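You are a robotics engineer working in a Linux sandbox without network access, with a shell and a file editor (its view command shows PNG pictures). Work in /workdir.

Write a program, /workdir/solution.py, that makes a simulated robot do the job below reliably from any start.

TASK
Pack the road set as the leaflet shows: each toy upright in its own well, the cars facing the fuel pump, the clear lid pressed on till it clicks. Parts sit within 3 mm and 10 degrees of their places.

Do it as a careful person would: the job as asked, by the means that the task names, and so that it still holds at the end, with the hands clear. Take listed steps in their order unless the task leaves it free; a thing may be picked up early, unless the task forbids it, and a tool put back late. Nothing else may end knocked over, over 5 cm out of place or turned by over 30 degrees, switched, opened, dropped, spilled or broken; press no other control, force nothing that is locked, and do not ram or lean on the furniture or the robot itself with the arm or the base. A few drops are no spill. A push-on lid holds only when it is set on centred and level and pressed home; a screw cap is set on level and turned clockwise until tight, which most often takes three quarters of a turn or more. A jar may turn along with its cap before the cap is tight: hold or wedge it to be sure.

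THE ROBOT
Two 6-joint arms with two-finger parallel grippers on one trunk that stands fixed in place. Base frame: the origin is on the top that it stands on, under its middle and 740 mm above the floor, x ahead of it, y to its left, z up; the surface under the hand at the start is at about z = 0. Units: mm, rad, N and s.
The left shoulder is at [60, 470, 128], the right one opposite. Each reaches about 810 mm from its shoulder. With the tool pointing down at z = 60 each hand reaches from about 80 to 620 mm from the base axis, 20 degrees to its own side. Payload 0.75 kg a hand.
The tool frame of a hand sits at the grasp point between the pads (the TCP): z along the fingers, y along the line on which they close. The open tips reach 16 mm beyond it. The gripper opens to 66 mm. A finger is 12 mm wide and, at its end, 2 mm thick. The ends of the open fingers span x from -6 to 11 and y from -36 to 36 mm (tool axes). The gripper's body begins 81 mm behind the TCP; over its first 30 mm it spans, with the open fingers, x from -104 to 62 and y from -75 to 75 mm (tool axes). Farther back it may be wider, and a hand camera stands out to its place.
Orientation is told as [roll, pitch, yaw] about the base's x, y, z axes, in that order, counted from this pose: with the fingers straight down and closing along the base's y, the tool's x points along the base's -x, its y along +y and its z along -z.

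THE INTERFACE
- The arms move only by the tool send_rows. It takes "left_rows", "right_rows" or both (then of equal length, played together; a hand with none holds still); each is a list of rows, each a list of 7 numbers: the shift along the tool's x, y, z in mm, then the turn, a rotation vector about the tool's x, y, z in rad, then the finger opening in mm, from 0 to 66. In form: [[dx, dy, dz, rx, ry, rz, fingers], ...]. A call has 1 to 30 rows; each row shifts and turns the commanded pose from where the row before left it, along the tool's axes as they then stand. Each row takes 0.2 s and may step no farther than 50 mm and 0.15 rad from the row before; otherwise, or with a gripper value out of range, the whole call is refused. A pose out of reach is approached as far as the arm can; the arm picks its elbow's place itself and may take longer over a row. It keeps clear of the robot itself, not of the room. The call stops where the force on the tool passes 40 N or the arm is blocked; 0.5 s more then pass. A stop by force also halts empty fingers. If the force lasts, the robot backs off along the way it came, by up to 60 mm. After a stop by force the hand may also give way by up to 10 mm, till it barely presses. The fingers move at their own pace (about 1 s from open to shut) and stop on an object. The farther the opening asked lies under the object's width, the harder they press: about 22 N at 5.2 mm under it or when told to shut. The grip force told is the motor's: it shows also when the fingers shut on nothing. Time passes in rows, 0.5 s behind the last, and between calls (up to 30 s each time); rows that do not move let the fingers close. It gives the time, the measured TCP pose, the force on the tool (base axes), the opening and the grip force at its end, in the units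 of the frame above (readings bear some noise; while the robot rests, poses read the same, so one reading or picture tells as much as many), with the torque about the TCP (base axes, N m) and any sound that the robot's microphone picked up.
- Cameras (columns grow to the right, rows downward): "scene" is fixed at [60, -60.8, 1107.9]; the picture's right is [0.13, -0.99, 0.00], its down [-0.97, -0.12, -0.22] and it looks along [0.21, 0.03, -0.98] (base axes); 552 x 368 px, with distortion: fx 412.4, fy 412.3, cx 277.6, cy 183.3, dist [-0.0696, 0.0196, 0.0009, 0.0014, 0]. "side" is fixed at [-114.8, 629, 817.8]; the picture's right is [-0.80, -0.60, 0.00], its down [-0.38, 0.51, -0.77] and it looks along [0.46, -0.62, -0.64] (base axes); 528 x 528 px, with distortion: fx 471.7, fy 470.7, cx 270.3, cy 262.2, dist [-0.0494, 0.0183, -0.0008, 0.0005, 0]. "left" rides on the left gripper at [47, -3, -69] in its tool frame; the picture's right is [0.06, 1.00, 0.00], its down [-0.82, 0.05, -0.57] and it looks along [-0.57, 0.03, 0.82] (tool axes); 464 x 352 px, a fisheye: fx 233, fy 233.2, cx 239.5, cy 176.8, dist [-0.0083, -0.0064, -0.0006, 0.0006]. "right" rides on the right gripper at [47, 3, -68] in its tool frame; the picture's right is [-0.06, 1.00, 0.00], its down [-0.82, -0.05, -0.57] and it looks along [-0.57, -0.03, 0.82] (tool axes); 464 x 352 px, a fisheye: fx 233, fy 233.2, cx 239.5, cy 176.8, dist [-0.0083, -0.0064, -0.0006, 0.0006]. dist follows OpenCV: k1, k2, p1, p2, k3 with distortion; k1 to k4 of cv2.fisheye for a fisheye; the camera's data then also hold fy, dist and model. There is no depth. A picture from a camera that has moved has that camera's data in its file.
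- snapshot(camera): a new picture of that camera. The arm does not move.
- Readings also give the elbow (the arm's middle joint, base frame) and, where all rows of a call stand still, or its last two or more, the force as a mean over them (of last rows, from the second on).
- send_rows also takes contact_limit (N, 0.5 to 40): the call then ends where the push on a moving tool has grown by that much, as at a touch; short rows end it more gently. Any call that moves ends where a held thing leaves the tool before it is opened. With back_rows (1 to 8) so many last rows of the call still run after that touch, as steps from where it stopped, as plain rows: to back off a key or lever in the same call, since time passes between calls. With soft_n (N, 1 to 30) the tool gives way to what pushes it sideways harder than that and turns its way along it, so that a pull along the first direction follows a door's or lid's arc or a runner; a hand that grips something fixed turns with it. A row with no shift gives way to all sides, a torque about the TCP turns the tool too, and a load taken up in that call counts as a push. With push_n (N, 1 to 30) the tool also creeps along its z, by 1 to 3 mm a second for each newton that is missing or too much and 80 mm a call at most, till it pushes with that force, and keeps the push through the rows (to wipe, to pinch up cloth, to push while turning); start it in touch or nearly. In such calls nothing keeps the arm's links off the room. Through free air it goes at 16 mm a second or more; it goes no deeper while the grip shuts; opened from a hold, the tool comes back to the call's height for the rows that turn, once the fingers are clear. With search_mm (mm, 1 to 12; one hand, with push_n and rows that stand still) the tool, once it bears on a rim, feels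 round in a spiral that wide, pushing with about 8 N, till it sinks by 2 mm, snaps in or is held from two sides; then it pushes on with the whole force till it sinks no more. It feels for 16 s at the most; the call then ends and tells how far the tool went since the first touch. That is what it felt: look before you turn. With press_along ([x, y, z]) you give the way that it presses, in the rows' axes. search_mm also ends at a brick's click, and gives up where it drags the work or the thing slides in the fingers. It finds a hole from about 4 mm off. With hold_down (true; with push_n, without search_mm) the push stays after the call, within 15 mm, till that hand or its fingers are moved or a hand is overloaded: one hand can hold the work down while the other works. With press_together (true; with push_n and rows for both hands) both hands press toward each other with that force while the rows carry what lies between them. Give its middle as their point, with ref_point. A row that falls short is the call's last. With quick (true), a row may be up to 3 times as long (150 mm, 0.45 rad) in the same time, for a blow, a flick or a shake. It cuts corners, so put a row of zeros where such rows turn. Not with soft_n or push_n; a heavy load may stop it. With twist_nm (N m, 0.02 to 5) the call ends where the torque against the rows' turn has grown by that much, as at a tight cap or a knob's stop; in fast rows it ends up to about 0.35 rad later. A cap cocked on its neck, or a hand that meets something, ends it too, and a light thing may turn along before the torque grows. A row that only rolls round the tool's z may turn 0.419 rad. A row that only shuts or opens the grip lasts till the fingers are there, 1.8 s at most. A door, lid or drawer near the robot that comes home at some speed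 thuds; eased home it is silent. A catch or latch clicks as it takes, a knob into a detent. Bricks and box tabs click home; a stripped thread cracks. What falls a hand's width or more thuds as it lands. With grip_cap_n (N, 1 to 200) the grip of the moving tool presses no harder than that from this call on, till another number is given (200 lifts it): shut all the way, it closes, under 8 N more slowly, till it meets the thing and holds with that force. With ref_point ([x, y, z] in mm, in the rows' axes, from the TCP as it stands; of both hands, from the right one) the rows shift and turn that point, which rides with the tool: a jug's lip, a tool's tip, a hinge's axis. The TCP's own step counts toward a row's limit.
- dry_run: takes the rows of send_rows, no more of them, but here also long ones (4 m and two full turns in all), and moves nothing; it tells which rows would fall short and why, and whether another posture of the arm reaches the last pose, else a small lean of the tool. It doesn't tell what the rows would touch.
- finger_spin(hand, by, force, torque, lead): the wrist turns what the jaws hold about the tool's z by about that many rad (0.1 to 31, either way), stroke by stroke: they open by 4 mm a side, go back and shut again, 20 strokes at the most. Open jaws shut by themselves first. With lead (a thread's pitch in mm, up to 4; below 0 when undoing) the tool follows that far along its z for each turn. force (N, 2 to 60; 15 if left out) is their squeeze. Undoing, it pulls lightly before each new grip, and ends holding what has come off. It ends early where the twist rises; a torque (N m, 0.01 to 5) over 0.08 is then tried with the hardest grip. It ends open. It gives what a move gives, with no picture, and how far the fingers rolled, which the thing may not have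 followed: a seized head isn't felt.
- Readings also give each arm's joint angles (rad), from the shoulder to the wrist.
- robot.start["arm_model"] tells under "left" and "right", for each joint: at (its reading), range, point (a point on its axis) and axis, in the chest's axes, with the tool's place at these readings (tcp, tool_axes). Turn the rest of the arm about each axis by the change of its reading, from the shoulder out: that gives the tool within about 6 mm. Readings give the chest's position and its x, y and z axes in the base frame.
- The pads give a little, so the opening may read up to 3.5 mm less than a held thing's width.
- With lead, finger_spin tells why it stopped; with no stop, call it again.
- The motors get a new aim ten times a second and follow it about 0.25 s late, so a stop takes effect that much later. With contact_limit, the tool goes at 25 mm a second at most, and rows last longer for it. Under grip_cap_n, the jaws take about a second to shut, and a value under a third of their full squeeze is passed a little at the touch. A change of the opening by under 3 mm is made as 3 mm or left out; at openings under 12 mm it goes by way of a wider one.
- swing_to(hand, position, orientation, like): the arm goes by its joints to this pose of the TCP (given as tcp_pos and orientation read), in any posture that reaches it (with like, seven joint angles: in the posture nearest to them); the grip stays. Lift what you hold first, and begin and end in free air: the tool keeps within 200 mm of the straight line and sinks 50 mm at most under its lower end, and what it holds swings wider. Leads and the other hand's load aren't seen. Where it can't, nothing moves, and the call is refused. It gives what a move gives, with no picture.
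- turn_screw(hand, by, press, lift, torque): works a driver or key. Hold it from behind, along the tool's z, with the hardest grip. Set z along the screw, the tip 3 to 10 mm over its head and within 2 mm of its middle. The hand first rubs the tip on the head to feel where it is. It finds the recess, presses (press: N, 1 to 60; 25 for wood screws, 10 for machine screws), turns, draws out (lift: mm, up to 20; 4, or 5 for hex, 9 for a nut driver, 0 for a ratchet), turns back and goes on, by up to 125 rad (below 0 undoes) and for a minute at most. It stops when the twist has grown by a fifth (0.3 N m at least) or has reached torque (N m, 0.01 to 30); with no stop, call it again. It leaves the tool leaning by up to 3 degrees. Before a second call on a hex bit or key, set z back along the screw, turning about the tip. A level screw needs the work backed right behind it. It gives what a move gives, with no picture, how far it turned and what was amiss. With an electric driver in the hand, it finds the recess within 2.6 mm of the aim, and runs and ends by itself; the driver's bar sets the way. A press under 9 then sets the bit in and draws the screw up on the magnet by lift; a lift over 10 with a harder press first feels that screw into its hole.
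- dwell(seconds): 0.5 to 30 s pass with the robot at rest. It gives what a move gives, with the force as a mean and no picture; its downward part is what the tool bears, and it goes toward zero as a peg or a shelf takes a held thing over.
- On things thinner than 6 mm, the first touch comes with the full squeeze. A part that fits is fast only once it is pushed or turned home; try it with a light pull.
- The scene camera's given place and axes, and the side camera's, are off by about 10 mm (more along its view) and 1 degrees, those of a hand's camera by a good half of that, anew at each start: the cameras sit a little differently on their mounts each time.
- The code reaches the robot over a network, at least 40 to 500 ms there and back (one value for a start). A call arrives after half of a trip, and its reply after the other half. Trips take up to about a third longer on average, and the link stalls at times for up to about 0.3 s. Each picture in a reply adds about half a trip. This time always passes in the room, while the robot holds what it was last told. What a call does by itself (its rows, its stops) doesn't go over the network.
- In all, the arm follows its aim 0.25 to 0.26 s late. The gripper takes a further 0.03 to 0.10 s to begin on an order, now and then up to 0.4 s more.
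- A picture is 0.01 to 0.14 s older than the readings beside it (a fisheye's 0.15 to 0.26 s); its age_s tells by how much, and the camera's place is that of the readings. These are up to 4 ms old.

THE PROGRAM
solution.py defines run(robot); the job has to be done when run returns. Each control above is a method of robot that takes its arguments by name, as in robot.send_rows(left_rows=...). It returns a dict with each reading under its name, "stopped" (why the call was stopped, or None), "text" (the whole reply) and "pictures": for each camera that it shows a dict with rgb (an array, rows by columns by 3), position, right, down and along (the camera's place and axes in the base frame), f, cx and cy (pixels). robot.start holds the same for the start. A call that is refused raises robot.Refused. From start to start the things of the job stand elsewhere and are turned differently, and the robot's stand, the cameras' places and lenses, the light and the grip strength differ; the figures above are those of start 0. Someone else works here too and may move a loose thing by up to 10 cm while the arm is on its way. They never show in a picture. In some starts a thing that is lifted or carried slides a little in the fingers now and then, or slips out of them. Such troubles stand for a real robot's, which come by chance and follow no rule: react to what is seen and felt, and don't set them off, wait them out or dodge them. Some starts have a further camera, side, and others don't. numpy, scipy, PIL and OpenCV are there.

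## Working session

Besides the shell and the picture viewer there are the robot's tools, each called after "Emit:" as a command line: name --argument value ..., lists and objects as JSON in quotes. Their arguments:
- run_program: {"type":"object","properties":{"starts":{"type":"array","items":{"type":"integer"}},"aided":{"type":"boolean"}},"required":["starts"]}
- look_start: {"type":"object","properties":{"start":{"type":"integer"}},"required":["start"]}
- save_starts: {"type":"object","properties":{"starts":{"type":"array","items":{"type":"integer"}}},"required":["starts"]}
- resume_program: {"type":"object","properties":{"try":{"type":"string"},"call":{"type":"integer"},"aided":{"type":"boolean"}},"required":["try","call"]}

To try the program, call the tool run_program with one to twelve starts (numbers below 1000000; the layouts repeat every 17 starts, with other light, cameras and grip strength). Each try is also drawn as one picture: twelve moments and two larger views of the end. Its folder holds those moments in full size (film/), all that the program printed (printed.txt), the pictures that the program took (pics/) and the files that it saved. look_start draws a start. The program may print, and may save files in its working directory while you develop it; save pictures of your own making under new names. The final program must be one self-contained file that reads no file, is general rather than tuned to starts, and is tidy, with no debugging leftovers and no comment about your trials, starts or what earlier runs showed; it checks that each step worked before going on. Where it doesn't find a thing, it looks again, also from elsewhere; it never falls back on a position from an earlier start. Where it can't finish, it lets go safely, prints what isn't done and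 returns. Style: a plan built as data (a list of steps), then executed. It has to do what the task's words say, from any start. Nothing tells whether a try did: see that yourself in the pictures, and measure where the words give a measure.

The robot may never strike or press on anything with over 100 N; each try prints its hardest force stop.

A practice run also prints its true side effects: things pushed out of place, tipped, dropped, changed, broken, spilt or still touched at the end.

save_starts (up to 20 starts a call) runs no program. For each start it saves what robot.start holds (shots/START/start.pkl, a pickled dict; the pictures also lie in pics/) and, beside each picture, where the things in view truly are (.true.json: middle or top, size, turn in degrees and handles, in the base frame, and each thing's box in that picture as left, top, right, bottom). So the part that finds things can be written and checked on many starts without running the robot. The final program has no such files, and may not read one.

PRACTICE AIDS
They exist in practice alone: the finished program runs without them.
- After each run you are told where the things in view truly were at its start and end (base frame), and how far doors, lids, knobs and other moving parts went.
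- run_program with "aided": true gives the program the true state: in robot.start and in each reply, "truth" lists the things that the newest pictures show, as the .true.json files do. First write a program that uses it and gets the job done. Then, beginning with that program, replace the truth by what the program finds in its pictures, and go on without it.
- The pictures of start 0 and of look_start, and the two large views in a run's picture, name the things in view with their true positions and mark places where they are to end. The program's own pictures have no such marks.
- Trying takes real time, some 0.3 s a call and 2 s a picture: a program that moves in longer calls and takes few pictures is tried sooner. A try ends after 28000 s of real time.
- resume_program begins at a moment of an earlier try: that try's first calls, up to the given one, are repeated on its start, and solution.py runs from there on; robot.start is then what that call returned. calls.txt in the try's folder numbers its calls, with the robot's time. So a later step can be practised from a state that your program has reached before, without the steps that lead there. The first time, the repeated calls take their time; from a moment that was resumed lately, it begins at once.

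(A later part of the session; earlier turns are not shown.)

```bash
cd /workdir && cat src/70_packer.py src/90_main.py dev.py build.sh
```

```text
# ---------------------------------------------------------------- the robot at work

# Where each hand looks over the table from: tool place, yaw and reach-out (degrees).
SURVEY_VIEWS = {
    "right": [((120, -170, 200), 0, -10), ((370, -60, 180), 0, 15), ((370, -300, 180), 0, 15), ((220, -300, 190), 60, -10),
              ((330, -460, 150), 75, 20), ((380, -440, 170), 105, 0), ((380, -220, 190), 165, -10),
              ((180, -230, 190), -150, 20), ((430, -340, 160), 180, -10)],
    "left": [((370, 280, 200), -135, 0), ((130, 180, 160), -90, 20), ((160, -10, 200), 15, -10), ((370, 150, 190), 0, 10),
             ((280, 300, 190), 0, 0)],
}
TOY_GRID = table_grid(range(0, 600, 4), range(-560, 400, 4), range(12, 56, 8))
BASE_GRID = table_grid(range(-140, 141, 4), range(-84, 85, 4), range(4, 40, 8))
LID_GRID = table_grid(range(150, 520, 5), range(-200, 520, 5), range(78, 160, 10))
KNOWN = np.array([0.15, 0.15, 3, 120, 120, 5])
GRIPPED = np.array([2, 4, 1.6, 90, 45, 90])
SLIPPED = np.array([0.6, 4, 0.6, 45, 10, 45])
SAFE_HEIGHT = 78.0


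class Packer:
    """Does the steps of the job. Each step checks its outcome and raises Trouble if it fails."""

    def __init__(self, robot):
        self.robot = robot
        self.arms = [Arm(robot, "right"), Arm(robot, "left")]
        self.world = World(self.arms)
        self.work_place = np.array([300.0, 0, 0])
        self.random = np.random.default_rng(0)
        self.troubled = False

    # Moving and looking.

    def travel(self, arm, pose, rest=1):
        """Take an arm and its load to a tool pose over the toys' heads, with the other arm out of the way."""
        for other in self.arms:
            if other is not arm:
                self.park(other)
        self.fly(arm, pose, rest)

    def fly(self, arm, pose, rest):
        points = hand_points(arm.width if arm.held else arm.opening)
        if arm.held:
            points = np.vstack([points, apply(arm.grip, arm.held.shape.cover)])
        up, down = (SAFE_HEIGHT - apply(end, points)[:, 2].min() for end in (arm.forward(arm.goal), pose))
        if up > 4:
            arm.rise(up)
        above = arm.within_reach(shift(Z * down) @ pose, 0) if down > 4 else pose
        path = route(arm, arm.inverse(above), points, self.world.floors + self.world.obstacles(arm.held))
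        arm.run(path, rest=0 if down > 4 else rest)
        if down > 4:
            arm.move(shift(Z * down / 2) @ pose, pose, speed=12, rest=rest)

    def park(self, arm):
        if abs(arm.goal - arm.inverse(parked(arm))).max() > 0.1:
            self.fly(arm, parked(arm), 0)

    def look(self, arm):
        picture = arm.look()
        picture.hide_fingers(inv(arm.mount))
        return picture

    def look_from(self, arm, pose):
        if arm.pose[2, 3] < SAFE_HEIGHT:
            arm.rise(SAFE_HEIGHT + 16 - arm.pose[2, 3])
        arm.opening = OPEN
        self.travel(arm, arm.within_reach(pose))
        return self.look(arm)

    def look_at(self, point, count=3, turn=0.0):
        """Pictures of a place from several sides, with whichever hand gets there best."""
        pictures = []
        for yaw in turn + np.arange(count) * 2 * np.pi / count:
            choices = []
            for arm, reach_out, back, height in itertools.product(self.arms, (-20, 0, 20), (50, 90), (135, 180, 225)):
                pose = tool_pose(point * [1, 1, 0] + frame(Z * yaw)[:3, 0] * -back + Z * height, yaw, reach_out * DEG)
                q = arm.inverse(pose)
                if arm.room(q) > 0.05 and clearance(arm, q[None], hand_points(OPEN), self.world.obstacles())[0] > 15:
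                    way = np.linalg.norm(arm.pose[:3, 3] - point)
                    choices.append((abs(reach_out) / 20 + back / 40 + height / 10 + way / 150, arm, pose))
            if choices:
                pictures.append(self.look_from(*min(choices, key=lambda choice: choice[0])[1:]))
        return pictures

    def overview(self):
        return Picture(self.robot.snapshot(camera="scene")["pictures"]["scene"])

    # Getting ready.

    def clear_the_view(self):
        for arm in self.arms:
            arm.anchor()
            arm.rise(max(240 - arm.pose[2, 3], 0), speed=30)
        for arm in self.arms:
            self.park(arm)

    def locate_base(self):
        """The base's rough pose: from the scene camera, or else from the hands' cameras."""
        for arm in [None] + self.arms:
            picture = self.look_from(arm, tool_pose([300, arm.side * 90, 230], 0)) if arm else self.overview()
            seen, count, in_view = search_base(picture, inv(picture.pose) @ shift(340, 0, BASE_TOP), 170, np.arange(0, 360, 5) * DEG)
            note("locate", count=count, share=count / (in_view + 1))  #DEV
            if count > max(200, in_view / 2):
                return level_base(picture.pose @ seen)
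        raise Trouble("the base is nowhere to be seen")

    def sight_for_calibration(self, arm, base):
        """Pictures of the base from several sides with its pose in each, and the tool's pose in the camera's frame."""
        pictures = []
        for view in CALIBRATION_VIEWS:
            self.travel(arm, calibration_pose(arm, base, view))
            pictures.append(arm.look())
        self.park(arm)
        fingers, _ = find_fingers(pictures, inv(arm.read_mount))
        sightings = []
        for picture in pictures:
            picture.hide_fingers(fingers)
            seen, count, in_view = search_base(picture, inv(picture.pose) @ base, 100, np.arange(-16, 17, 4) * DEG, (-15, 15))
            if count > 0.6 * in_view:
                sightings.append((picture, seen))
        return sightings, fingers

    def calibrate(self):
        """Learn where the hands and their cameras truly are, by looking at the base."""
        before = self.locate_base()
        sightings, fingers = zip(*(self.sight_for_calibration(arm, before) for arm in self.arms))
        if np.linalg.norm(difference(before, self.locate_base()) * [1, 1, 0, 0, 0, 150]) > 4:
            raise Trouble("the base has been moved")
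        if min(map(len, sightings)) < 4:
            raise Trouble("the base shows too seldom in the hands' cameras")
        fits, pose, misfits = solve_calibration(sum(sightings, []), dict(zip(self.arms, fingers)))
        note("cal", fits={a.name: (f[0], f[1], a.read_mount) for a, f in fits.items()}, base=pose, misfit=misfits.max(), white=[base_white(s) for s in sightings])  #DEV
        if np.median(misfits) > 1.5:
            raise Trouble("the sightings of the base do not agree")
        for arm, seen in zip(self.arms, sightings):
            arm.goal = arm.goal + fits[arm][0] - arm.offsets
            (arm.offsets, arm.mount), arm.white = fits[arm], base_white(seen)
        self.world.base = Thing("base", BASE_BLOCK, pose)

    def survey_pictures(self, turn=0.0):
        return [self.look_from(arm, tool_pose(at, (yaw + turn) * DEG, reach_out * DEG))
                for arm in self.arms for at, yaw, reach_out in SURVEY_VIEWS[arm.name]]

    def survey(self):
        """Find the toys, the lid and what stands around them."""
        world, pictures = self.world, self.survey_pictures(self.random.uniform(-25, 25) if self.world.mat else 0)
        if not find_scenery(world, pictures):
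            raise Trouble("the mat, the leaflet or the plant does not show")
        self.take_stock(pictures)
        if not world.lid:
            raise Trouble("the lid is nowhere to be seen")
        world.unexplored, world.lid_place = None, frame(Z * heading(world.lid.pose), [*world.lid.pose[:2, 3], MAT_TOP])
        note("survey", world=dump(world), missing=world.missing(), merit=min(t.merit for t in world.toys))  #DEV

    # Keeping track.

    def sight_base(self, picture):
        """Measure the base's pose in a close picture; gives it as this arm sees it, or None."""
        world = self.world
        held = [Thing("load", arm.held.shape, arm.pose @ arm.grip) for arm in self.arms if arm.held]
        mask = without_things(picture, [toy for toy in world.toys if toy.well] + held, 2)
        expected = inv(picture.pose) @ world.base.pose

        def prior(trial):
            return difference(expected, trial) * [0.02, 0.02, 0.5, 300, 300, 10]

        seen, count, in_view = fit_base(picture, expected, (7, 5, 3, 2, 2), mask, prior)
        note("base", pose=picture.pose @ seen, was=world.base.pose, count=count, share=count / (in_view + 1))  #DEV
        if in_view < FEWEST_POINTS:
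            return world.base.pose
        if count < 0.6 * in_view:
            return None
        world.move_base(picture.pose @ seen)
        return picture.pose @ seen

    def follow_base(self, pictures):
        """Look for the base in the pictures that should show it, in case it has been moved."""
        world = self.world
        rims = apply(world.base.pose, RIM_POINTS)
        showing = sorted(pictures, key=lambda p: -sample(p.clear, p.pixels(rims)).mean() / np.linalg.norm(p.pose[:3, 3] - rims.mean(0)))
        showing = [p for p in showing[:3] if sample(p.clear, p.pixels(rims)).mean() > 0.4]
        if any(self.sight_base(picture) is not None for picture in showing):
            return
        for picture in showing:
            seen, count, _ = search_base(picture, inv(picture.pose) @ world.base.pose, 140, np.arange(-48, 49, 4) * DEG)
            note("search base", count=count, pose=difference(world.base.pose, picture.pose @ seen))  #DEV
            if count > 100:
                world.move_base(picture.pose @ seen)
                self.sight_base(picture)
                return

    def track(self, toy, pictures):
        """Check a resting toy against pictures and refine its pose; None if too little of it shows."""
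        kind, views = toy.shape, views_of(self.world, toy.shape, toy.centre, pictures, toy, 3)
        if max((shown(toy, view) for view in views), default=0) < 0.5:
            return None
        fits = [judge(kind, toy.pose, views, KNOWN, reaches=(6, 4, 3, 2, 2))]
        if fits[0][1] < SURE + 0.16 and not toy.well:
            fits.append(judge(kind, climb(kind, [toy.pose] * 6, views, [5, 5, 0, 0, 0, 0.15], (6, 3, 1, 1)), views, KNOWN))
        pose, merit = max(fits, key=lambda fit: fit[1])
        note("track", name=toy.name, pose=pose, was=toy.pose, merit=merit, packed=bool(toy.well), views=len(views))  #DEV
        if toy.well:
            return bool(merit > SURE - 0.06 and np.linalg.norm(apply(pose, kind.centre) - toy.centre) < 4)
        if merit > SURE - 0.06:
            toy.pose = pose
        return bool(merit > SURE - 0.06)

    def take_stock(self, pictures):
        """Bring the world up to date with new pictures: forget the toys that are gone, and find the missing."""
        world = self.world
        self.follow_base(pictures)
        world.toys = [toy for toy in world.toys if self.track(toy, pictures) is not False]
        find_toys(world, pictures, TOY_GRID, [world.base])
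        find_toys(world, pictures, (apply(world.base.pose, BASE_GRID)).astype(np.float32))
        for toy in world.toys:
            toy.well = toy.well or world.well_under(toy)
        world.move_base(world.base.pose)
        if not world.lid or self.track(world.lid, pictures) is False:
            world.lid = find_lid(world, pictures, LID_GRID) or world.lid
        note("stock", world=dump(world), missing=world.missing())  #DEV

    def sight_held(self, picture, lowest=-np.inf):
        """Measure how the held thing sits in the fingers; gives its pose."""
        arm = picture.arm
        toy, kind, pose, pinch = arm.held, arm.held.shape, arm.pose @ arm.grip, arm.pose @ shift(CONTACT)
        alike = [other for other in self.world.toys if other.shape.colour == kind.colour and other is not toy]
        views = [View(picture, without_things(picture, alike), lowest)]
        options = dict(expected=pose, axes=pinch)
        fits = [(pose, FAINT), judge(kind, pose, views, GRIPPED, reaches=(5, 4, 3, 2, 2), **options)]
        if fits[1][1] < SURE + 0.25:
            across = unit(np.cross(Y, CONTACT - arm.mount[:3, 3]))
            slips = np.array([pinch @ frame(Y * turn * DEG, across * way) @ inv(pinch) @ pose
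                              for turn in range(-40, 41, 5) for way in range(-10, 11, 2)])
            slipped, merit = judge(kind, slips[kind.score(slips, views)[0].argmax()], views, SLIPPED, **options)
            if merit > SURE + 0.06:
                fits.append((slipped, merit - 0.12))
        found, merit = max(fits, key=lambda fit: fit[1])
        note("held", name=toy.name, pose=found, was=pose, merit=merit, merits=[f[1] for f in fits[1:]], tool=arm.pose, lowest=lowest)  #DEV
        toy.pose, arm.grip = found, inv(arm.pose) @ found
        return found

    # Picking and placing.

    def pick(self, transfer):
        """Look at the toy from above, pinch it and lift it."""
        arm, toy = transfer.arm, transfer.toy
        self.work_place = toy.centre
        in_toy = inv(toy.pose) @ transfer.source @ transfer.grasp
        tool = toy.pose @ in_toy
        rise = max(SAFE_HEIGHT + 4 - apply(tool, CONTACT)[2], 45)
        if self.track(toy, [self.look_from(arm, shift(Z * rise) @ tool)]) is False:
            raise Trouble(f"the {toy.name} is not where it was")
        tool = toy.pose @ in_toy
        arm.opening = min(transfer.width + PICK_GAP, OPEN)
        arm.move(shift(Z * (rise - 8)) @ tool, speed=8, rest=2)
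        arm.move(shift(Z * 28) @ tool, shift(Z * 14) @ tool, tool, speed=12, rest=1)
        note("at", want=tool, got=arm.pose, miss=difference(tool, arm.pose))  #DEV
        arm.set_fingers(0)
        note("grip", width=arm.width, want=transfer.width)  #DEV
        if not -4.5 < arm.width - transfer.width < 4:
            raise Trouble(f"the fingers missed the {toy.name}")
        grip = inv(arm.pose) @ toy.pose @ in_toy @ inv(transfer.grasp)
        arm.held, arm.grip = toy, shift(-Y * apply(grip @ transfer.grasp, CONTACT)[1]) @ grip
        arm.rise(rise, speed=16)

    def release(self, arm, gap):
        arm.held = None
        arm.set_fingers(arm.width + gap)
        arm.rise(50, speed=14, rest=1)

    def set_down(self, arm, target):
        """Stand or lay the held toy on the table or the mat."""
        toy = arm.held
        self.travel(arm, shift(Z * 20) @ target @ inv(arm.grip))
        self.work_place = target[:3, 3]
        self.sight_held(self.look(arm))
        arm.trim()
        tool = target @ inv(arm.grip)
        arm.move(shift(Z * 8) @ tool, tool, speed=6, rest=1)
        toy.pose = target
        self.release(arm, PICK_GAP + 2)

    def check_hold(self, arm, lowest=-np.inf):
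        """From one picture: the base's pose, and the held thing's pose in the base's frame."""
        picture = self.look(arm)
        base = self.sight_base(picture)
        if base is None:
            raise Trouble("the base is not where it was")
        return base, inv(base) @ self.sight_held(picture, lowest)

    def insert(self, arm, well, target):
        """Tip the held toy into its well, steering by the hand's camera."""
        toy, world = arm.held, self.world
        turn = inv(world.base.pose @ well.seat) @ target
        for attempt in range(3):
            entries = best_entries(world, arm, well, turn)
            entry = entries[attempt % len(entries)]
            self.travel(arm, shift(Z * 4) @ world.base.pose @ entry[0] @ inv(arm.grip))
            self.work_place = apply(world.base.pose, well.seat[:3, 3])
            base, pose = self.check_hold(arm)
            note("hover", off=difference(entry[0], pose), tilt=rotvec(entry[0] @ inv(turn)), lag=difference(arm.forward(arm.goal), arm.pose), entry=entry, base=base)  #DEV
            arm.trim()
            tools = base @ entry @ inv(arm.grip)
            arm.run(arm.line(tools[:2], 5) + arm.line(tools[1:], 2.5, tools[1]), rest=1)
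            note("down", force=arm.reply[f"{arm.name}_contact_force"], lag=arm.pose[:3, 3] - arm.forward(arm.goal)[:3, 3])  #DEV
            base, pose = self.check_hold(arm, BASE_TOP + 0.5)
            miss = difference(well.seat, pose @ inv(turn))
            note("seat", off=miss)  #DEV
            if miss[2] < WELL_DEPTH - 5 and np.hypot(*miss[:2]) < 3.5 and np.hypot(*miss[3:5]) < 10 * DEG:
                arm.rise(1 - miss[2], speed=3)
                toy.well, toy.pose = well, world.base.pose @ well.seat
                self.release(arm, RELEASE_GAP + 2)
                note("released", name=toy.name, attempt=attempt)  #DEV
                picture = self.look(arm)
                self.sight_base(picture)
                if self.track(toy, [picture]) is False:
                    raise Trouble(f"the {toy.name} does not sit in its well")
                return
            arm.rise(25, speed=6)
        raise Trouble(f"the {toy.name} would not go into its well")

    def loose_toys(self, name):
        """The toys of a kind that are still to be packed; looks all over the table again if none is known."""
        world = self.world
        for turn in (None, 25, -25):
            if turn:
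                self.take_stock(self.survey_pictures(turn))
            toys = [toy for toy in world.toys if toy.name == name and not toy.well]
            if toys:
                return [toy for toy in toys if world.floor_levels(toy.centre[None])[0] == BASE_TOP] or toys
        raise Trouble(f"the {name} is nowhere to be seen")

    def pack(self, well):
        """Bring a toy into the well, setting it down on the way where it needs another grip or the other arm."""
        for _ in range(6):
            if well not in self.world.empty_wells():
                return
            transfer = best_transfer(self.world, self.arms, self.loose_toys(well.toy), well)
            if transfer is None:
                raise Trouble(f"there is no way to take the {well.toy}")
            note("plan", name=well.toy, arm=transfer.arm.name, cost=transfer.cost, well=bool(transfer.well), width=transfer.width, tool=transfer.target @ transfer.grasp, source=transfer.source)  #DEV
            self.pick(transfer)
            if transfer.well:
                self.insert(transfer.arm, well, transfer.target)
            else:
                self.set_down(transfer.arm, transfer.target)
        raise Trouble(f"the {well.toy} did not get to its well")

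    def pack_next(self, wells, number):
        """Fill the far wells of a leaflet's step first, so that the near toys are not in the way."""
        eye = apply(inv(self.world.base.pose), self.arms[0].shoulder)
        self.pack(sorted(wells, key=lambda well: -np.linalg.norm(well.seat[:3, 3] - eye))[number])

    def inspect(self):
        """Look the packed base over from all sides, and pack again whatever does not sit in its well."""
        world = self.world
        for _ in range(3):
            halves = apply(world.base.pose, np.array([[-65.0, 0, 0], [65, 0, 0]]))
            self.work_place = world.base.pose[:3, 3]
            self.take_stock([picture for half in halves for picture in self.look_at(half, 3, self.random.uniform(0, 2))])
            if not world.empty_wells():
                return
            for well in world.empty_wells():
                self.pack(well)
        raise Trouble("not all toys sit in their wells")

    # The lid.

    def take_lid(self, target):
        """Lift the lid by its handle, in a grip with which it can be brought to a pose."""
        transfer = best_lid_transfer(self.world, self.arms, target)
        note("plan", name="lid", arm=transfer.arm.name, cost=transfer.cost, well=True, width=transfer.width, tool=transfer.target @ transfer.grasp, source=transfer.source)  #DEV
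        self.pick(transfer)
        return transfer.arm, transfer.target

    def carry_lid(self, arm, target):
        """Bring the held lid to a pose on a level path over the toys' heads."""
        arm.move(*lid_path(arm.forward(arm.goal) @ arm.grip, target)[1:] @ inv(arm.grip), speed=14, rest=2)

    def put_lid_back(self, arm):
        def room(place):
            return arm.room(arm.inverse(lid_path(arm.pose @ arm.grip, place) @ inv(arm.grip))).min()

        place = max((self.world.lid_place @ frame(Z * turn) for turn in (0, np.pi)), key=room)
        self.carry_lid(arm, place)
        self.world.lid.pose = place
        self.release(arm, PICK_GAP)

    def seat_lid(self, arm, rest):
        """Lower the held lid over the base's wall, steering by the hand's camera; rest is its pose in the base's frame."""
        hover = shift(Z * 14) @ rest
        self.carry_lid(arm, self.world.base.pose @ shift(Z * (LID_CARRY - BASE_TOP - LID_REST)) @ rest)
        self.work_place = self.world.base.pose[:3, 3]
        for _ in range(4):
            for _ in range(5):
                base, pose = self.check_hold(arm)
                miss = difference(hover, pose)
                note("lid hover", off=miss)  #DEV
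                if (abs(miss) < [1.3, 1.3, 4, 1.2 * DEG, DEG, 0.4 * DEG]).all():
                    break
                arm.trim()
                arm.move(*(base @ shift(Z * height) @ hover @ inv(arm.grip) for height in (max(miss[2], 0), 0)), speed=6, rest=2)
            arm.move(*(base @ shift(step) @ rest @ inv(arm.grip) for step in LID_ENTRY), speed=2.5, rest=2)
            miss = difference(rest, self.check_hold(arm)[1])
            note("lid seat", off=miss, force=arm.reply[f"{arm.name}_contact_force"])  #DEV
            if miss[2] < 2.5 and np.hypot(*miss[:2]) < 2.5:
                return
            arm.rise(16, speed=4, rest=2)
        raise Trouble("the lid would not go over the base's wall")

    def press_lid(self, arm):
        """Press the lid down till it clicks, and ease off. The soft arm pushes outward, so it aims a little inward."""
        way = unit(0.15 * unit((arm.shoulder - arm.pose[:3, 3]) * [1, 1, 0]) - Z) @ arm.pose[:3, :3]
        still, deeper = [0.0] * 7, [*way, 0.0, 0.0, 0.0, 0.0]
        for rows, options in [([still] * 12, dict(push_n=30, press_along=way.tolist())), ([deeper] * 6 + [still] * 3, {})] * 2:
            if not arm.clicked:
                arm.send(rows, **options)
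                note("press", text=arm.reply["text"], heard=arm.reply.get("heard"))  #DEV
        arm.send([still] * 10, push_n=1, press_along=way.tolist())
        arm.anchor()
        if not arm.clicked:
            raise Trouble("the lid did not click")

    def close_lid(self):
        """Set the lid on and press it home; if a toy has been upset meanwhile, see to that first."""
        world = self.world
        if any(arm.clicked for arm in self.arms):
            return
        if world.empty_wells():
            if np.linalg.norm(world.lid.pose[:3, 3] - world.lid_place[:3, 3]) > 20:
                self.put_lid_back(self.take_lid(world.lid_place)[0])
            self.inspect()
        arm, target = self.take_lid(world.base.pose @ shift(Z * LID_REST))
        self.seat_lid(arm, inv(world.base.pose) @ target)
        self.press_lid(arm)
        self.release(arm, PICK_GAP)

    # After trouble, and at the end.

    def free_hands(self):
        """Bring the hands up and empty them, setting down what they still hold."""
        world = self.world
        for arm in self.arms:
            if not arm.anchored:
                arm.send([[0.0] * 6 + [arm.opening]] * 3)
                self.work_place = arm.pose[:3, 3]
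            if arm.held and (arm.width < 2.5 or arm.clicked):
                world.toys = [toy for toy in world.toys if toy is not arm.held]
                arm.held.pose, arm.held = arm.pose @ arm.grip, None
            if not arm.held and arm.opening == 0:
                arm.set_fingers(max(arm.width, 20) + RELEASE_GAP)
            if not arm.anchored:
                arm.rise(45, speed=10, rest=1)
                arm.anchor()
            if arm.held and arm.held is world.lid:
                self.put_lid_back(arm)
            elif arm.held:
                self.set_down(arm, best_set_down(world, arm))

    def recover(self):
        """Empty the hands and look at what has happened."""
        place = self.work_place if all(arm.anchored for arm in self.arms) else None
        self.free_hands()
        if self.world.lid_place is not None and not any(arm.clicked for arm in self.arms):
            self.take_stock(self.look_at(self.work_place if place is None else place, 3, self.random.uniform(0, 2)))

    def withdraw(self):
        self.free_hands()
        for arm in self.arms:
            self.park(arm)


# ---------------------------------------------------------------- the plan

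@dataclass
class Step:
    """A step of the plan: the Packer's method that does it, how often to try, and whether the rest depends on it."""
    title: str
    action: callable
    arguments: tuple = ()
    tries: int = 4
    essential: bool = True


def make_plan():
    plan = [Step("clear the view", Packer.clear_the_view), Step("calibrate on the base", Packer.calibrate),
            Step("survey the table", Packer.survey)]
    plan += [Step(f"pack toy {number + 1} of the leaflet's step {step + 1}", Packer.pack_next, (wells, number), 6, essential=False)
             for step, wells in enumerate(LEAFLET) for number in range(len(wells))]
    return plan + [Step("check that each toy sits in its well", Packer.inspect), Step("press the lid on", Packer.close_lid, tries=8)]


def attempt(packer, step):
    """Do a step, recovering from trouble between tries; tells whether it worked."""
    for _ in range(step.tries):
        try:
            if packer.troubled:
                packer.recover()
            packer.troubled = False
            step.action(packer, *step.arguments)
            return True
        except Exception as trouble:
            packer.troubled = True
            print(f"{step.title}: {trouble}")
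            note("trouble", text=str(trouble), trace=None if isinstance(trouble, Trouble) else traceback.format_exc())  #DEV
    return False


def run(robot):
    packer = Packer(robot)
    plan = make_plan()
    for number, step in enumerate(plan):
        if not attempt(packer, step) and step.essential:
            print("Not done:", "; ".join(step.title for step in plan[number:]))
            print("Toys not packed:", ", ".join(well.toy for well in packer.world.empty_wells()) or "none")
            break
    else:
        print("The set is packed and the lid has clicked home.")
    attempt(packer, Step("take the hands away", Packer.withdraw))


# ------------------------------------------------ development harness
import pickle, time, traceback


class Logged:
    def __init__(self, robot):
        self.robot, self.start, self.Refused, self.log = robot, robot.start, robot.Refused, []
        self.notes = []

    def __getattr__(self, name):
        f = getattr(self.robot, name)

        def call(**kw):
            rep = f(**kw)
            slim = dict(rep)
            if rep.get("pictures"):
                slim["pictures"] = {c: {k: v for k, v in p.items() if k != "rgb"} for c, p in rep["pictures"].items()}
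            self.log.append((name, kw, slim))
            return rep
        return call

    def note(self, tag, **data):
        self.notes.append((len(self.log), tag, data))

    def save(self):
        pickle.dump((self.start, self.log, self.notes), open("log.pkl", "wb"))


ROBOT = None


def note(tag, **data):
    if ROBOT: ROBOT.note(tag, **data)


def dump(world):
    return dict(toys=[(t.name, t.pose, WELLS.index(t.well) if t.well else None) for t in world.toys], fixtures=[(t.name, t.pose) for t in world.fixtures],
                mat=world.mat and world.mat.pose, lid=world.lid and world.lid.pose, base=world.base.pose)


main = run


def experiment(robot):
    main(robot)


def run(robot):
    np.set_printoptions(suppress=True, linewidth=200, precision=2)
    global ROBOT
    robot = ROBOT = Logged(robot)
    try:
        experiment(robot)
    except Exception:
        print(traceback.format_exc()[-900:])
    finally:
        robot.save()
#!/bin/bash
# usage: build.sh out.py [extra files]; concatenates src/*.py
out=$1; shift; cat /workdir/src/[0-9]*.py "$@" > $out
```

```bash
cd /workdir && for f in load.py b13.py h3.py c13.py tr.py su.py fin.py ed.py; do echo "#### $f"; cat $f; done; ls runs; ls runs/013_start2 | head; ls runs/013_start2/pics | wc -l
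```

```text
#### load.py
from lib import *
import pickle,glob
from PIL import Image
np.set_printoptions(suppress=True,linewidth=170,precision=2)
class Fake: pass
def load(run):
    d=glob.glob(f'/workdir/runs/{run}')[0]
    st,log,notes=pickle.load(open(d+'/log.pkl','rb'))
    fs=iter(sorted([f for f in glob.glob(d+'/pics/*.png') if not f.split('/')[-1].startswith('000_')],key=lambda f:int(f.split('/')[-1].split('_')[0])))
    for i,(n,kw,rep) in enumerate(log):
        for c,p in (rep.get('pictures') or {}).items():
            f=next(fs);assert f.endswith(c+'.png');p['rgb']=np.array(Image.open(f).convert('RGB'))
    return st,log,notes
def arms_of(st,notes):
    r=Fake();r.start=st;arms={h:Arm(r,h) for h in('right','left')}
    cal=[n for n in notes if n[1]=='cal'][0][2]
    for h,(o,m,rm) in cal['fits'].items(): arms[h].offsets,arms[h].mount,arms[h].read_mount=o,m,rm
    return arms,cal['base']
def pic(log,i,arms):
    c,d=list(log[i][2]['pictures'].items())[0];p=Picture(d);p.index=i
    if c in arms:
        a=arms[c];p.arm=a;p.opening=[l[2][c+'_width'] for l in log[:i] if c+'_width' in l[2]][-1]
        a.reply=[l[2] for l in log[:i] if c+'_width' in l[2]][-1];p.joints=a.joints-a.offsets;p.pose=a.forward(p.joints+a.offsets)@a.mount
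    return p
def bgr(p): return np.clip(p.rgb[...,::-1],0,255).astype(np.uint8).copy()
def closeup(p,c,half=45,n=240,up=Z):
    "virtual pinhole view centred on world point c"
    z=unit(c-p.pose[:3,3]);x=unit(np.cross(z,up));y=np.cross(z,x)
    g=np.linspace(-half,half,n);P=c+g[None,:,None]*x+g[:,None,None]*y
    im=cv2.remap(bgr(p),p.pixels(P).astype(np.float32),None,cv2.INTER_CUBIC)
    def proj(W):
        d=W-p.pose[:3,3];s=np.linalg.norm(c-p.pose[:3,3])/(d@z)
        return (np.stack([d@x*s,d@y*s],-1)+half)*(n-1)/2/half
    return im,proj
#### b13.py
from load import *
import sys
# base sightings with a low share
for run in sorted(glob.glob('runs/'+sys.argv[1])):
    st,log,notes=pickle.load(open(run+'/log.pkl','rb'));print(run)
    B=[(i,d) for i,t,d in notes if t=='base']
    print('  shares',np.percentile([d['share'] for i,d in B],[5,25,50,75]))
    print('  ',' '.join(f"{i}:{d['count']}/{d['share']:.2f}/{np.linalg.norm(difference(d['was'],d['pose'])[:2]):.1f}" for i,d in B if d['share']<.62))
#### h3.py
from load import *
import sys
# h3.py RUN:i ... raw pictures with the base's overlay
ims=[];S=1.5;cache={}
for a in sys.argv[1:]:
    run,want=a.split(':');want=int(want)
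    if run not in cache: cache={run:load(run)}
    st,log,notes=cache[run];arms,base=arms_of(st,notes)
    k=max(i for i in range(want) if log[i][0]=='snapshot')
    p=pic(log,k,arms);im=cv2.resize(bgr(p),None,fx=S,fy=S,interpolation=cv2.INTER_CUBIC)
    def dots(P,c):
        for x,y in (p.pixels(P)+.5)*S-.5:
            if abs(x)<2e3 and abs(y)<2e3: cv2.circle(im,(int(x*16),int(y*16)),9,c,-1,cv2.LINE_AA,4)
    for i,t,d in notes:
        if i==k+1 and t in('held','track'):
            kind=KINDS.get(d['name'],HANDLE);dots(apply(d['pose'],kind.outline(apply(inv(d['pose']),p.pose[:3,3]))[0]),(0,255,0))
        if i==k+1 and t=='base': dots(apply(d['pose'],RIM_POINTS),(255,0,255));dots(apply(d['pose'],BORDER_POINTS),(0,255,255))
    im=im[:-60,80:-80].copy();cv2.putText(im,a,(4,18),0,0.6,(0,0,255),2);ims.append(im)
n=3 if len(ims)!=4 else 2
while len(ims)%n: ims.append(ims[0]*0)
cv2.imwrite('v/h.png',np.vstack([np.hstack(ims[i:i+n]) for i in range(0,len(ims),n)]))
#### c13.py
from lib import *
import pickle,sys,glob
np.set_printoptions(suppress=True,linewidth=250,formatter={'float':lambda x:f'{x:.1f}'})
k=np.array([1,1,1,57.3,57.3,57.3])
for run in sorted(glob.glob('runs/'+sys.argv[1])):
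    st,log,notes=pickle.load(open(run+'/log.pkl','rb'));print(run);name=''
    def tr(i):
        T=log[i-1][2].get('truth') or [];c=[t for t in T if t['name'].endswith(name)]
        return (c[0]['centre'][2],c[0]['tilt']) if c else None
    for i,t,d in notes:
        if t=='plan': name=d['name'];ro=round(-np.arcsin(d['tool'][2,0])/DEG)
        if 'car' not in name: continue
        if t=='hover': tilt=d['tilt']*57.3
        if t=='down': f=d['force']
        if t=='seat': s=(i,name,ro,'entry',tilt[:2],'F',np.array(f),d['off']*k,tr(i))
        if t=='released': rel=i
        if t=='track' and d['packed'] and d['views']==1 and d['name']==name and i==rel+1: print(*s,'->',tr(i),(difference(d['was'],d['pose'])*k)[[0,2,4]],round(d['merit'],2))
#### tr.py
from lib import *
import pickle,sys,glob
np.set_printoptions(suppress=True,linewidth=250,formatter={'float':lambda x:f'{x:.1f}'})
NAME={'cone':'traffic cone','barrier':'road barrier','drum':'toy drum'}
def truth_off(log,i,d,base):
    T=log[i-1][2].get('truth') or []
    b=[t for t in T if t['name']=='road set base'];k=KINDS[d['name']]
    c=[t for t in T if t['name'].endswith(NAME.get(d['name'],d['name']))]
    if not b or not c: return None
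    TB=frame(Z*b[0]['yaw']*DEG,np.r_[b[0]['centre'][:2],BASE_TOP])
    TB=frame(Z*heading(base),TB[:3,3]) if abs(wrap(heading(base)-heading(TB)))<0 else TB
    out=[]
    for key in('was','pose'):
        e=apply(inv(base)@d[key],k.centre);t=min(c,key=lambda t:np.linalg.norm(apply(inv(TB),np.array(t['centre']))-e))
        out.append(apply(inv(TB),np.array(t['centre']))-e)
    tilt=np.arccos((inv(base)@d['pose'])[2,2])/DEG
    return out[0],out[1],t['tilt'],tilt
if __name__=='__main__':
  for run in sorted(glob.glob('runs/'+sys.argv[1])):
    st,log,notes=pickle.load(open(run+'/log.pkl','rb'));print(run);E=[]
    for n,(i,tag,d) in enumerate(notes):
        if tag=='held' and d['name']!='lid' and notes[n-1][1]=='base' and notes[n-1][0]==i:
            r=truth_off(log,i,d,notes[n-1][2]['pose'])
            if r:
                E.append(r[1])
                if np.linalg.norm(r[0])>float(sys.argv[2]) or np.linalg.norm(r[1])>float(sys.argv[2]) or abs(r[2]-r[3])>4: print(i,d['name'],'prior err',r[0],'fit err',r[1],'tilt',r[2],round(r[3]),np.array(d['merits'])*100)
    print('median',np.median(E,0),'mad',np.median(abs(E-np.median(E,0)),0))
#### su.py
from lib import *
import pickle,sys,glob
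np.set_printoptions(suppress=True,linewidth=250,formatter={'float':lambda x:f'{x:.1f}'})
def d6(v): return '['+' '.join(f'{x:.1f}' for x in v[:3])+'|'+' '.join(f'{x/DEG:.0f}' for x in v[3:])+']'
# su.py RUNS [-v]: one line per transfer (only the eventful ones without -v)
for run in sorted(glob.glob('runs/'+sys.argv[1])):
    st,log,notes=pickle.load(open(run+'/log.pkl','rb'));lines=[''];packed=[]
    for i,tag,d in notes:
        if tag=='plan': lines.append(f"{i} {d['name'][:7]} {d['arm'][0]} ro{-np.arcsin(d['tool'][2,0])/DEG:.0f}{'' if d['well'] else ' STAGE'}")
        elif tag in('seat','lid seat'): lines[-1]+=f" {d6(d['off'])}"
        elif tag=='lid hover': lines[-1]+=' h'
        elif tag=='press': lines[-1]+=f" press:{d['heard']}"
        elif tag=='released': lines[-1]+=' IN'
        elif tag=='track' and d['packed']: packed.append((d['merit'],d['name']))
        elif tag=='stock':
            if len(packed)>14: lines.append(f"   {i} stock min {' '.join(f'{n}:{m:.2f}' for m,n in sorted(packed[-15:])[:3])} missing {d['missing']}")
            packed=[]
        elif tag=='survey' and d['missing']: lines.append(f"   survey missing {d['missing']}")
        elif tag=='trouble': lines.append(f"   {i} !! {d['text'][:90]}"+('\n'+d['trace'][-500:] if d.get('trace') else ''))
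        if tag=='plan': packed=[]
    print(run,'transfers',sum(n[1]=='plan' for n in notes),'staged',sum('STAGE' in l for l in lines))
    for l,nx in zip(lines,lines[1:]+['']):
        if l and('-v' in sys.argv or '!!' in nx or not(l.endswith('STAGE') or l.endswith('IN') and l.count('[')==1)): print(' ',l)
#### fin.py
from lib import *
import pickle,sys,glob
# last truth of each run: toys' offsets from their seats
for run in sorted(glob.glob('runs/'+sys.argv[1])):
    st,log,notes=pickle.load(open(run+'/log.pkl','rb'))
    T=[l[2]['truth'] for l in log if l[0]=='snapshot' and l[2].get('truth')]
    out={}
    for tr in T[-12:]:
        for t in tr:
            if 'car' in t['name'] or t['tilt']>1: out[(t['name'],round(t['centre'][1]/20))]=(t['name'][-9:],t['centre'][2],t['tilt'],t['foot_top_z'])
    print(run,list(out.values()))
#### ed.py
def sub(f,a,b):
    f='/workdir/'+f;s=open(f).read(); assert s.count(a)==1,(f,a,s.count(a)); open(f,'w').write(s.replace(a,b))
def cut(f,a,b,new=''):
    f='/workdir/'+f;s=open(f).read(); i=s.index(a); j=s.index(b,i) if b else len(s); open(f,'w').write(s[:i]+new+s[j:])
002_start8
003_start0
004_start1
004_start2
004_start4
004_start7
005_start1
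005_start2
005_start5
006_start13
006_start2
006_start5
007_start18
007_start20
007_start21
007_start23
007_start25
007_start26
007_start29
007_start31
007_start32
008_start2
008_start20
008_start5
009_start2
009_start20
009_start5
010_start10
010_start3
011_start2
012_start9
013_start12
013_start2
013_start3
013_start8
calls.txt
film
film.png
log.pkl
pics
printed.txt
solution.py
282
```

```bash
cd /workdir && cp -r src src_v3 && export OMP_NUM_THREADS=1 && ./build.sh lib.py dev.py && python b13.py '013*' && python su.py '013*' | cut -c1-200
```

```text
runs/013_start12
  shares [0.35 0.78 0.94 0.97]
   456:14/0.26/0.4 477:17/0.31/0.6 498:19/0.32/0.7 536:20/0.35/0.7 557:29/0.50/0.6 578:18/0.32/0.7 600:22/0.38/0.6
runs/013_start2
  shares [0.71 0.87 0.92 0.96]
   397:35/0.57/1.5 427:35/0.56/1.1 467:38/0.60/2.3
runs/013_start3
  shares [0.39 0.83 0.93 0.97]
   122:51/0.52/0.3 401:36/0.51/1.3 485:17/0.30/1.1 553:36/0.55/1.5 573:43/0.61/0.7 575:18/0.33/0.2 596:19/0.35/0.4 616:44/0.62/1.1 618:20/0.37/0.8 639:16/0.29/0.7 660:23/0.42/0.6
runs/013_start8
  shares [0.   0.85 0.92 0.97]
   389:0/0.00/0.0 391:0/0.00/0.0 396:0/0.00/0.0 398:0/0.00/0.0 403:0/0.00/0.0 405:0/0.00/0.0 431:0/0.00/0.0 485:61/0.58/1.8 515:28/0.57/0.3 550:66/0.58/5.6
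runs/013_start12 transfers 27 staged 2
  196 barrier r ro-30 [-12.3 -0.0 8.8|-1 20 0]
     210 !! there is no way into the well for the barrier
  278 drum r ro-15 [-0.9 0.0 9.8|0 1 0] [-1.5 0.1 9.8|-0 0 1] [-4.0 1.2 9.3|1 2 -0]
     305 !! the drum would not go into its well
  406 fuel pu r ro52 [0.3 -0.7 2.2|-0 0 -1] IN
     422 !! the fuel pump does not sit in its well
     445 stock min drum:0.46 blue car:0.52 cone:0.55 missing []
  445 lid l ro10 h
     456 !! the base is not where it was
     467 stock min traffic light:0.41 cone:0.49 cone:0.52 missing []
  467 lid l ro10 h
     477 !! the base is not where it was
     488 stock min traffic light:0.44 fuel pump:0.54 cone:0.55 missing []
  488 lid l ro10 h
     498 !! the base is not where it was
     509 stock min traffic light:0.46 cone:0.54 cone:0.54 missing []
  509 lid l ro10
     515 !! the left arm was stopped: stopped in row 3 (left hand): the held thing left the tool; the 
  526 lid l ro10 h
     536 !! the base is not where it was
     547 stock min traffic light:0.41 cone:0.50 blue car:0.53 missing []
  547 lid l ro10 h
     557 !! the base is not where it was
     568 stock min traffic light:0.45 cone:0.53 blue car:0.53 missing []
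  568 lid l ro10 h
     578 !! the base is not where it was
  590 lid l ro10 h
     600 !! the base is not where it was
     611 stock min traffic light:0.46 cone:0.48 cone:0.54 missing []
runs/013_start2 transfers 20 staged 0
  235 drum r ro-8 [15.2 -0.9 12.5|-1 -33 1] [-1.6 2.1 14.1|0 1 -0] [-1.7 2.4 14.7|1 1 -0]
     264 !! the drum would not go into its well
  279 drum r ro-0
     281 !! the drum is not where it was
     385 stock min green car:0.45 cone:0.45 traffic light:0.45 missing []
  385 lid l ro-10 h h
     397 !! the base is not where it was
     408 stock min green car:0.49 drum:0.53 traffic light:0.54 missing []
  408 lid l ro-10 h h h h h
     427 !! the base is not where it was
     438 stock min traffic light:0.46 green car:0.46 cone:0.53 missing []
  438 lid l ro-10 h h h h h [-1.0 -4.7 7.5|-0 1 1] h h h h [-1.5 0.4 0.7|0 0 0] press:snap
runs/013_start3 transfers 27 staged 1
  65 cone r ro38 [-3.9 3.0 2.4|1 2 -0] [-3.9 1.7 3.0|2 4 0] [-4.1 1.5 3.1|2 3 0]
     94 !! the cone would not go into its well
  109 cone l ro-38
     122 !! the base is not where it was
  153 cone r ro-30 [0.0 3.2 12.3|0 -0 -0] [0.3 0.5 1.8|-0 1 -0] IN
  210 stop si r ro-22 [-0.6 2.8 10.8|1 1 -0] [0.1 -1.1 2.7|0 -0 -0] IN
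  388 green c r ro-0
     401 !! the base is not where it was
  433 fuel pu r ro-45 [-4.8 4.6 9.4|1 1 -0] [-0.8 1.8 4.3|0 -0 0] IN
     474 stock min cone:0.51 cone:0.54 drum:0.54 missing []
  474 lid l ro10 h
     485 !! the base is not where it was
     497 stock min traffic light:0.56 cone:0.58 drum:0.63 missing ['cone']
  512 cone r ro-0
     518 !! the right arm was stopped: stopped in row 3 (right hand): the held thing left the tool; th
  544 lid l ro10
     553 !! the base is not where it was
  565 lid l ro10 h
     575 !! the base is not where it was
     586 stock min traffic light:0.46 cone:0.46 drum:0.51 missing []
  586 lid l ro10 h
     596 !! the base is not where it was
  608 lid l ro10 h
     618 !! the base is not where it was
     629 stock min traffic light:0.45 cone:0.50 cone:0.54 missing []
  629 lid l ro10 h
     639 !! the base is not where it was
     650 stock min cone:0.48 traffic light:0.49 cone:0.52 missing []
  650 lid l ro10 h
     660 !! the base is not where it was
     671 stock min cone:0.45 traffic light:0.45 cone:0.48 missing []
runs/013_start8 transfers 23 staged 2
  133 arrow s r ro-22 [0.7 -4.4 12.7|-1 -1 -0] [0.5 0.1 4.4|0 -0 0] IN
  175 barrier l ro-30 [-1.0 2.3 9.3|-0 0 -0] [-2.2 2.0 9.6|-0 0 -0] [1.4 0.8 3.7|-0 0 -0] IN
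  244 drum r ro-30 [-1.1 -5.2 11.1|-1 -0 -0] [-0.5 -0.9 0.8|0 1 -0] IN
  296 fuel pu l ro-0 [-4.5 -2.9 10.8|-1 0 0] [-0.8 -0.9 5.9|0 -0 -0] IN
  337 green c l ro-0 [-2.7 2.3 8.6|-0 -2 -0] [-2.4 0.1 4.3|0 1 -1] IN
  378 red car r ro-8 [2.6 0.4 8.9|-1 -1 0] [1.8 1.0 8.6|-0 -1 0] [2.4 0.5 7.9|0 -1 0]
     406 !! the red car would not go into its well
     446 stock min cone:0.38 cone:0.41 green car:0.43 missing []
  446 traffic l ro-8
     448 !! the traffic light is not where it was
     500 stock min traffic light:0.35 blue car:0.39 cone:0.42 missing ['cone']
  500 cone r ro-0
     515 !! the base is not where it was
  540 cone l ro52
     550 !! the base is not where it was
  579 cone l ro-15 [-5.0 -0.1 17.5|-0 0 -0] [-4.0 -1.9 17.0|-0 -0 -0] [-5.0 0.8 16.5|-1 -0 -1]
     607 !! the cone would not go into its well
```

```bash
cd /workdir && export OMP_NUM_THREADS=1 && python h3.py 013_start12:456 013_start3:485 013_start3:122 013_start8:391 013_start3:401 013_start8:550
```

```text
(no output)
```

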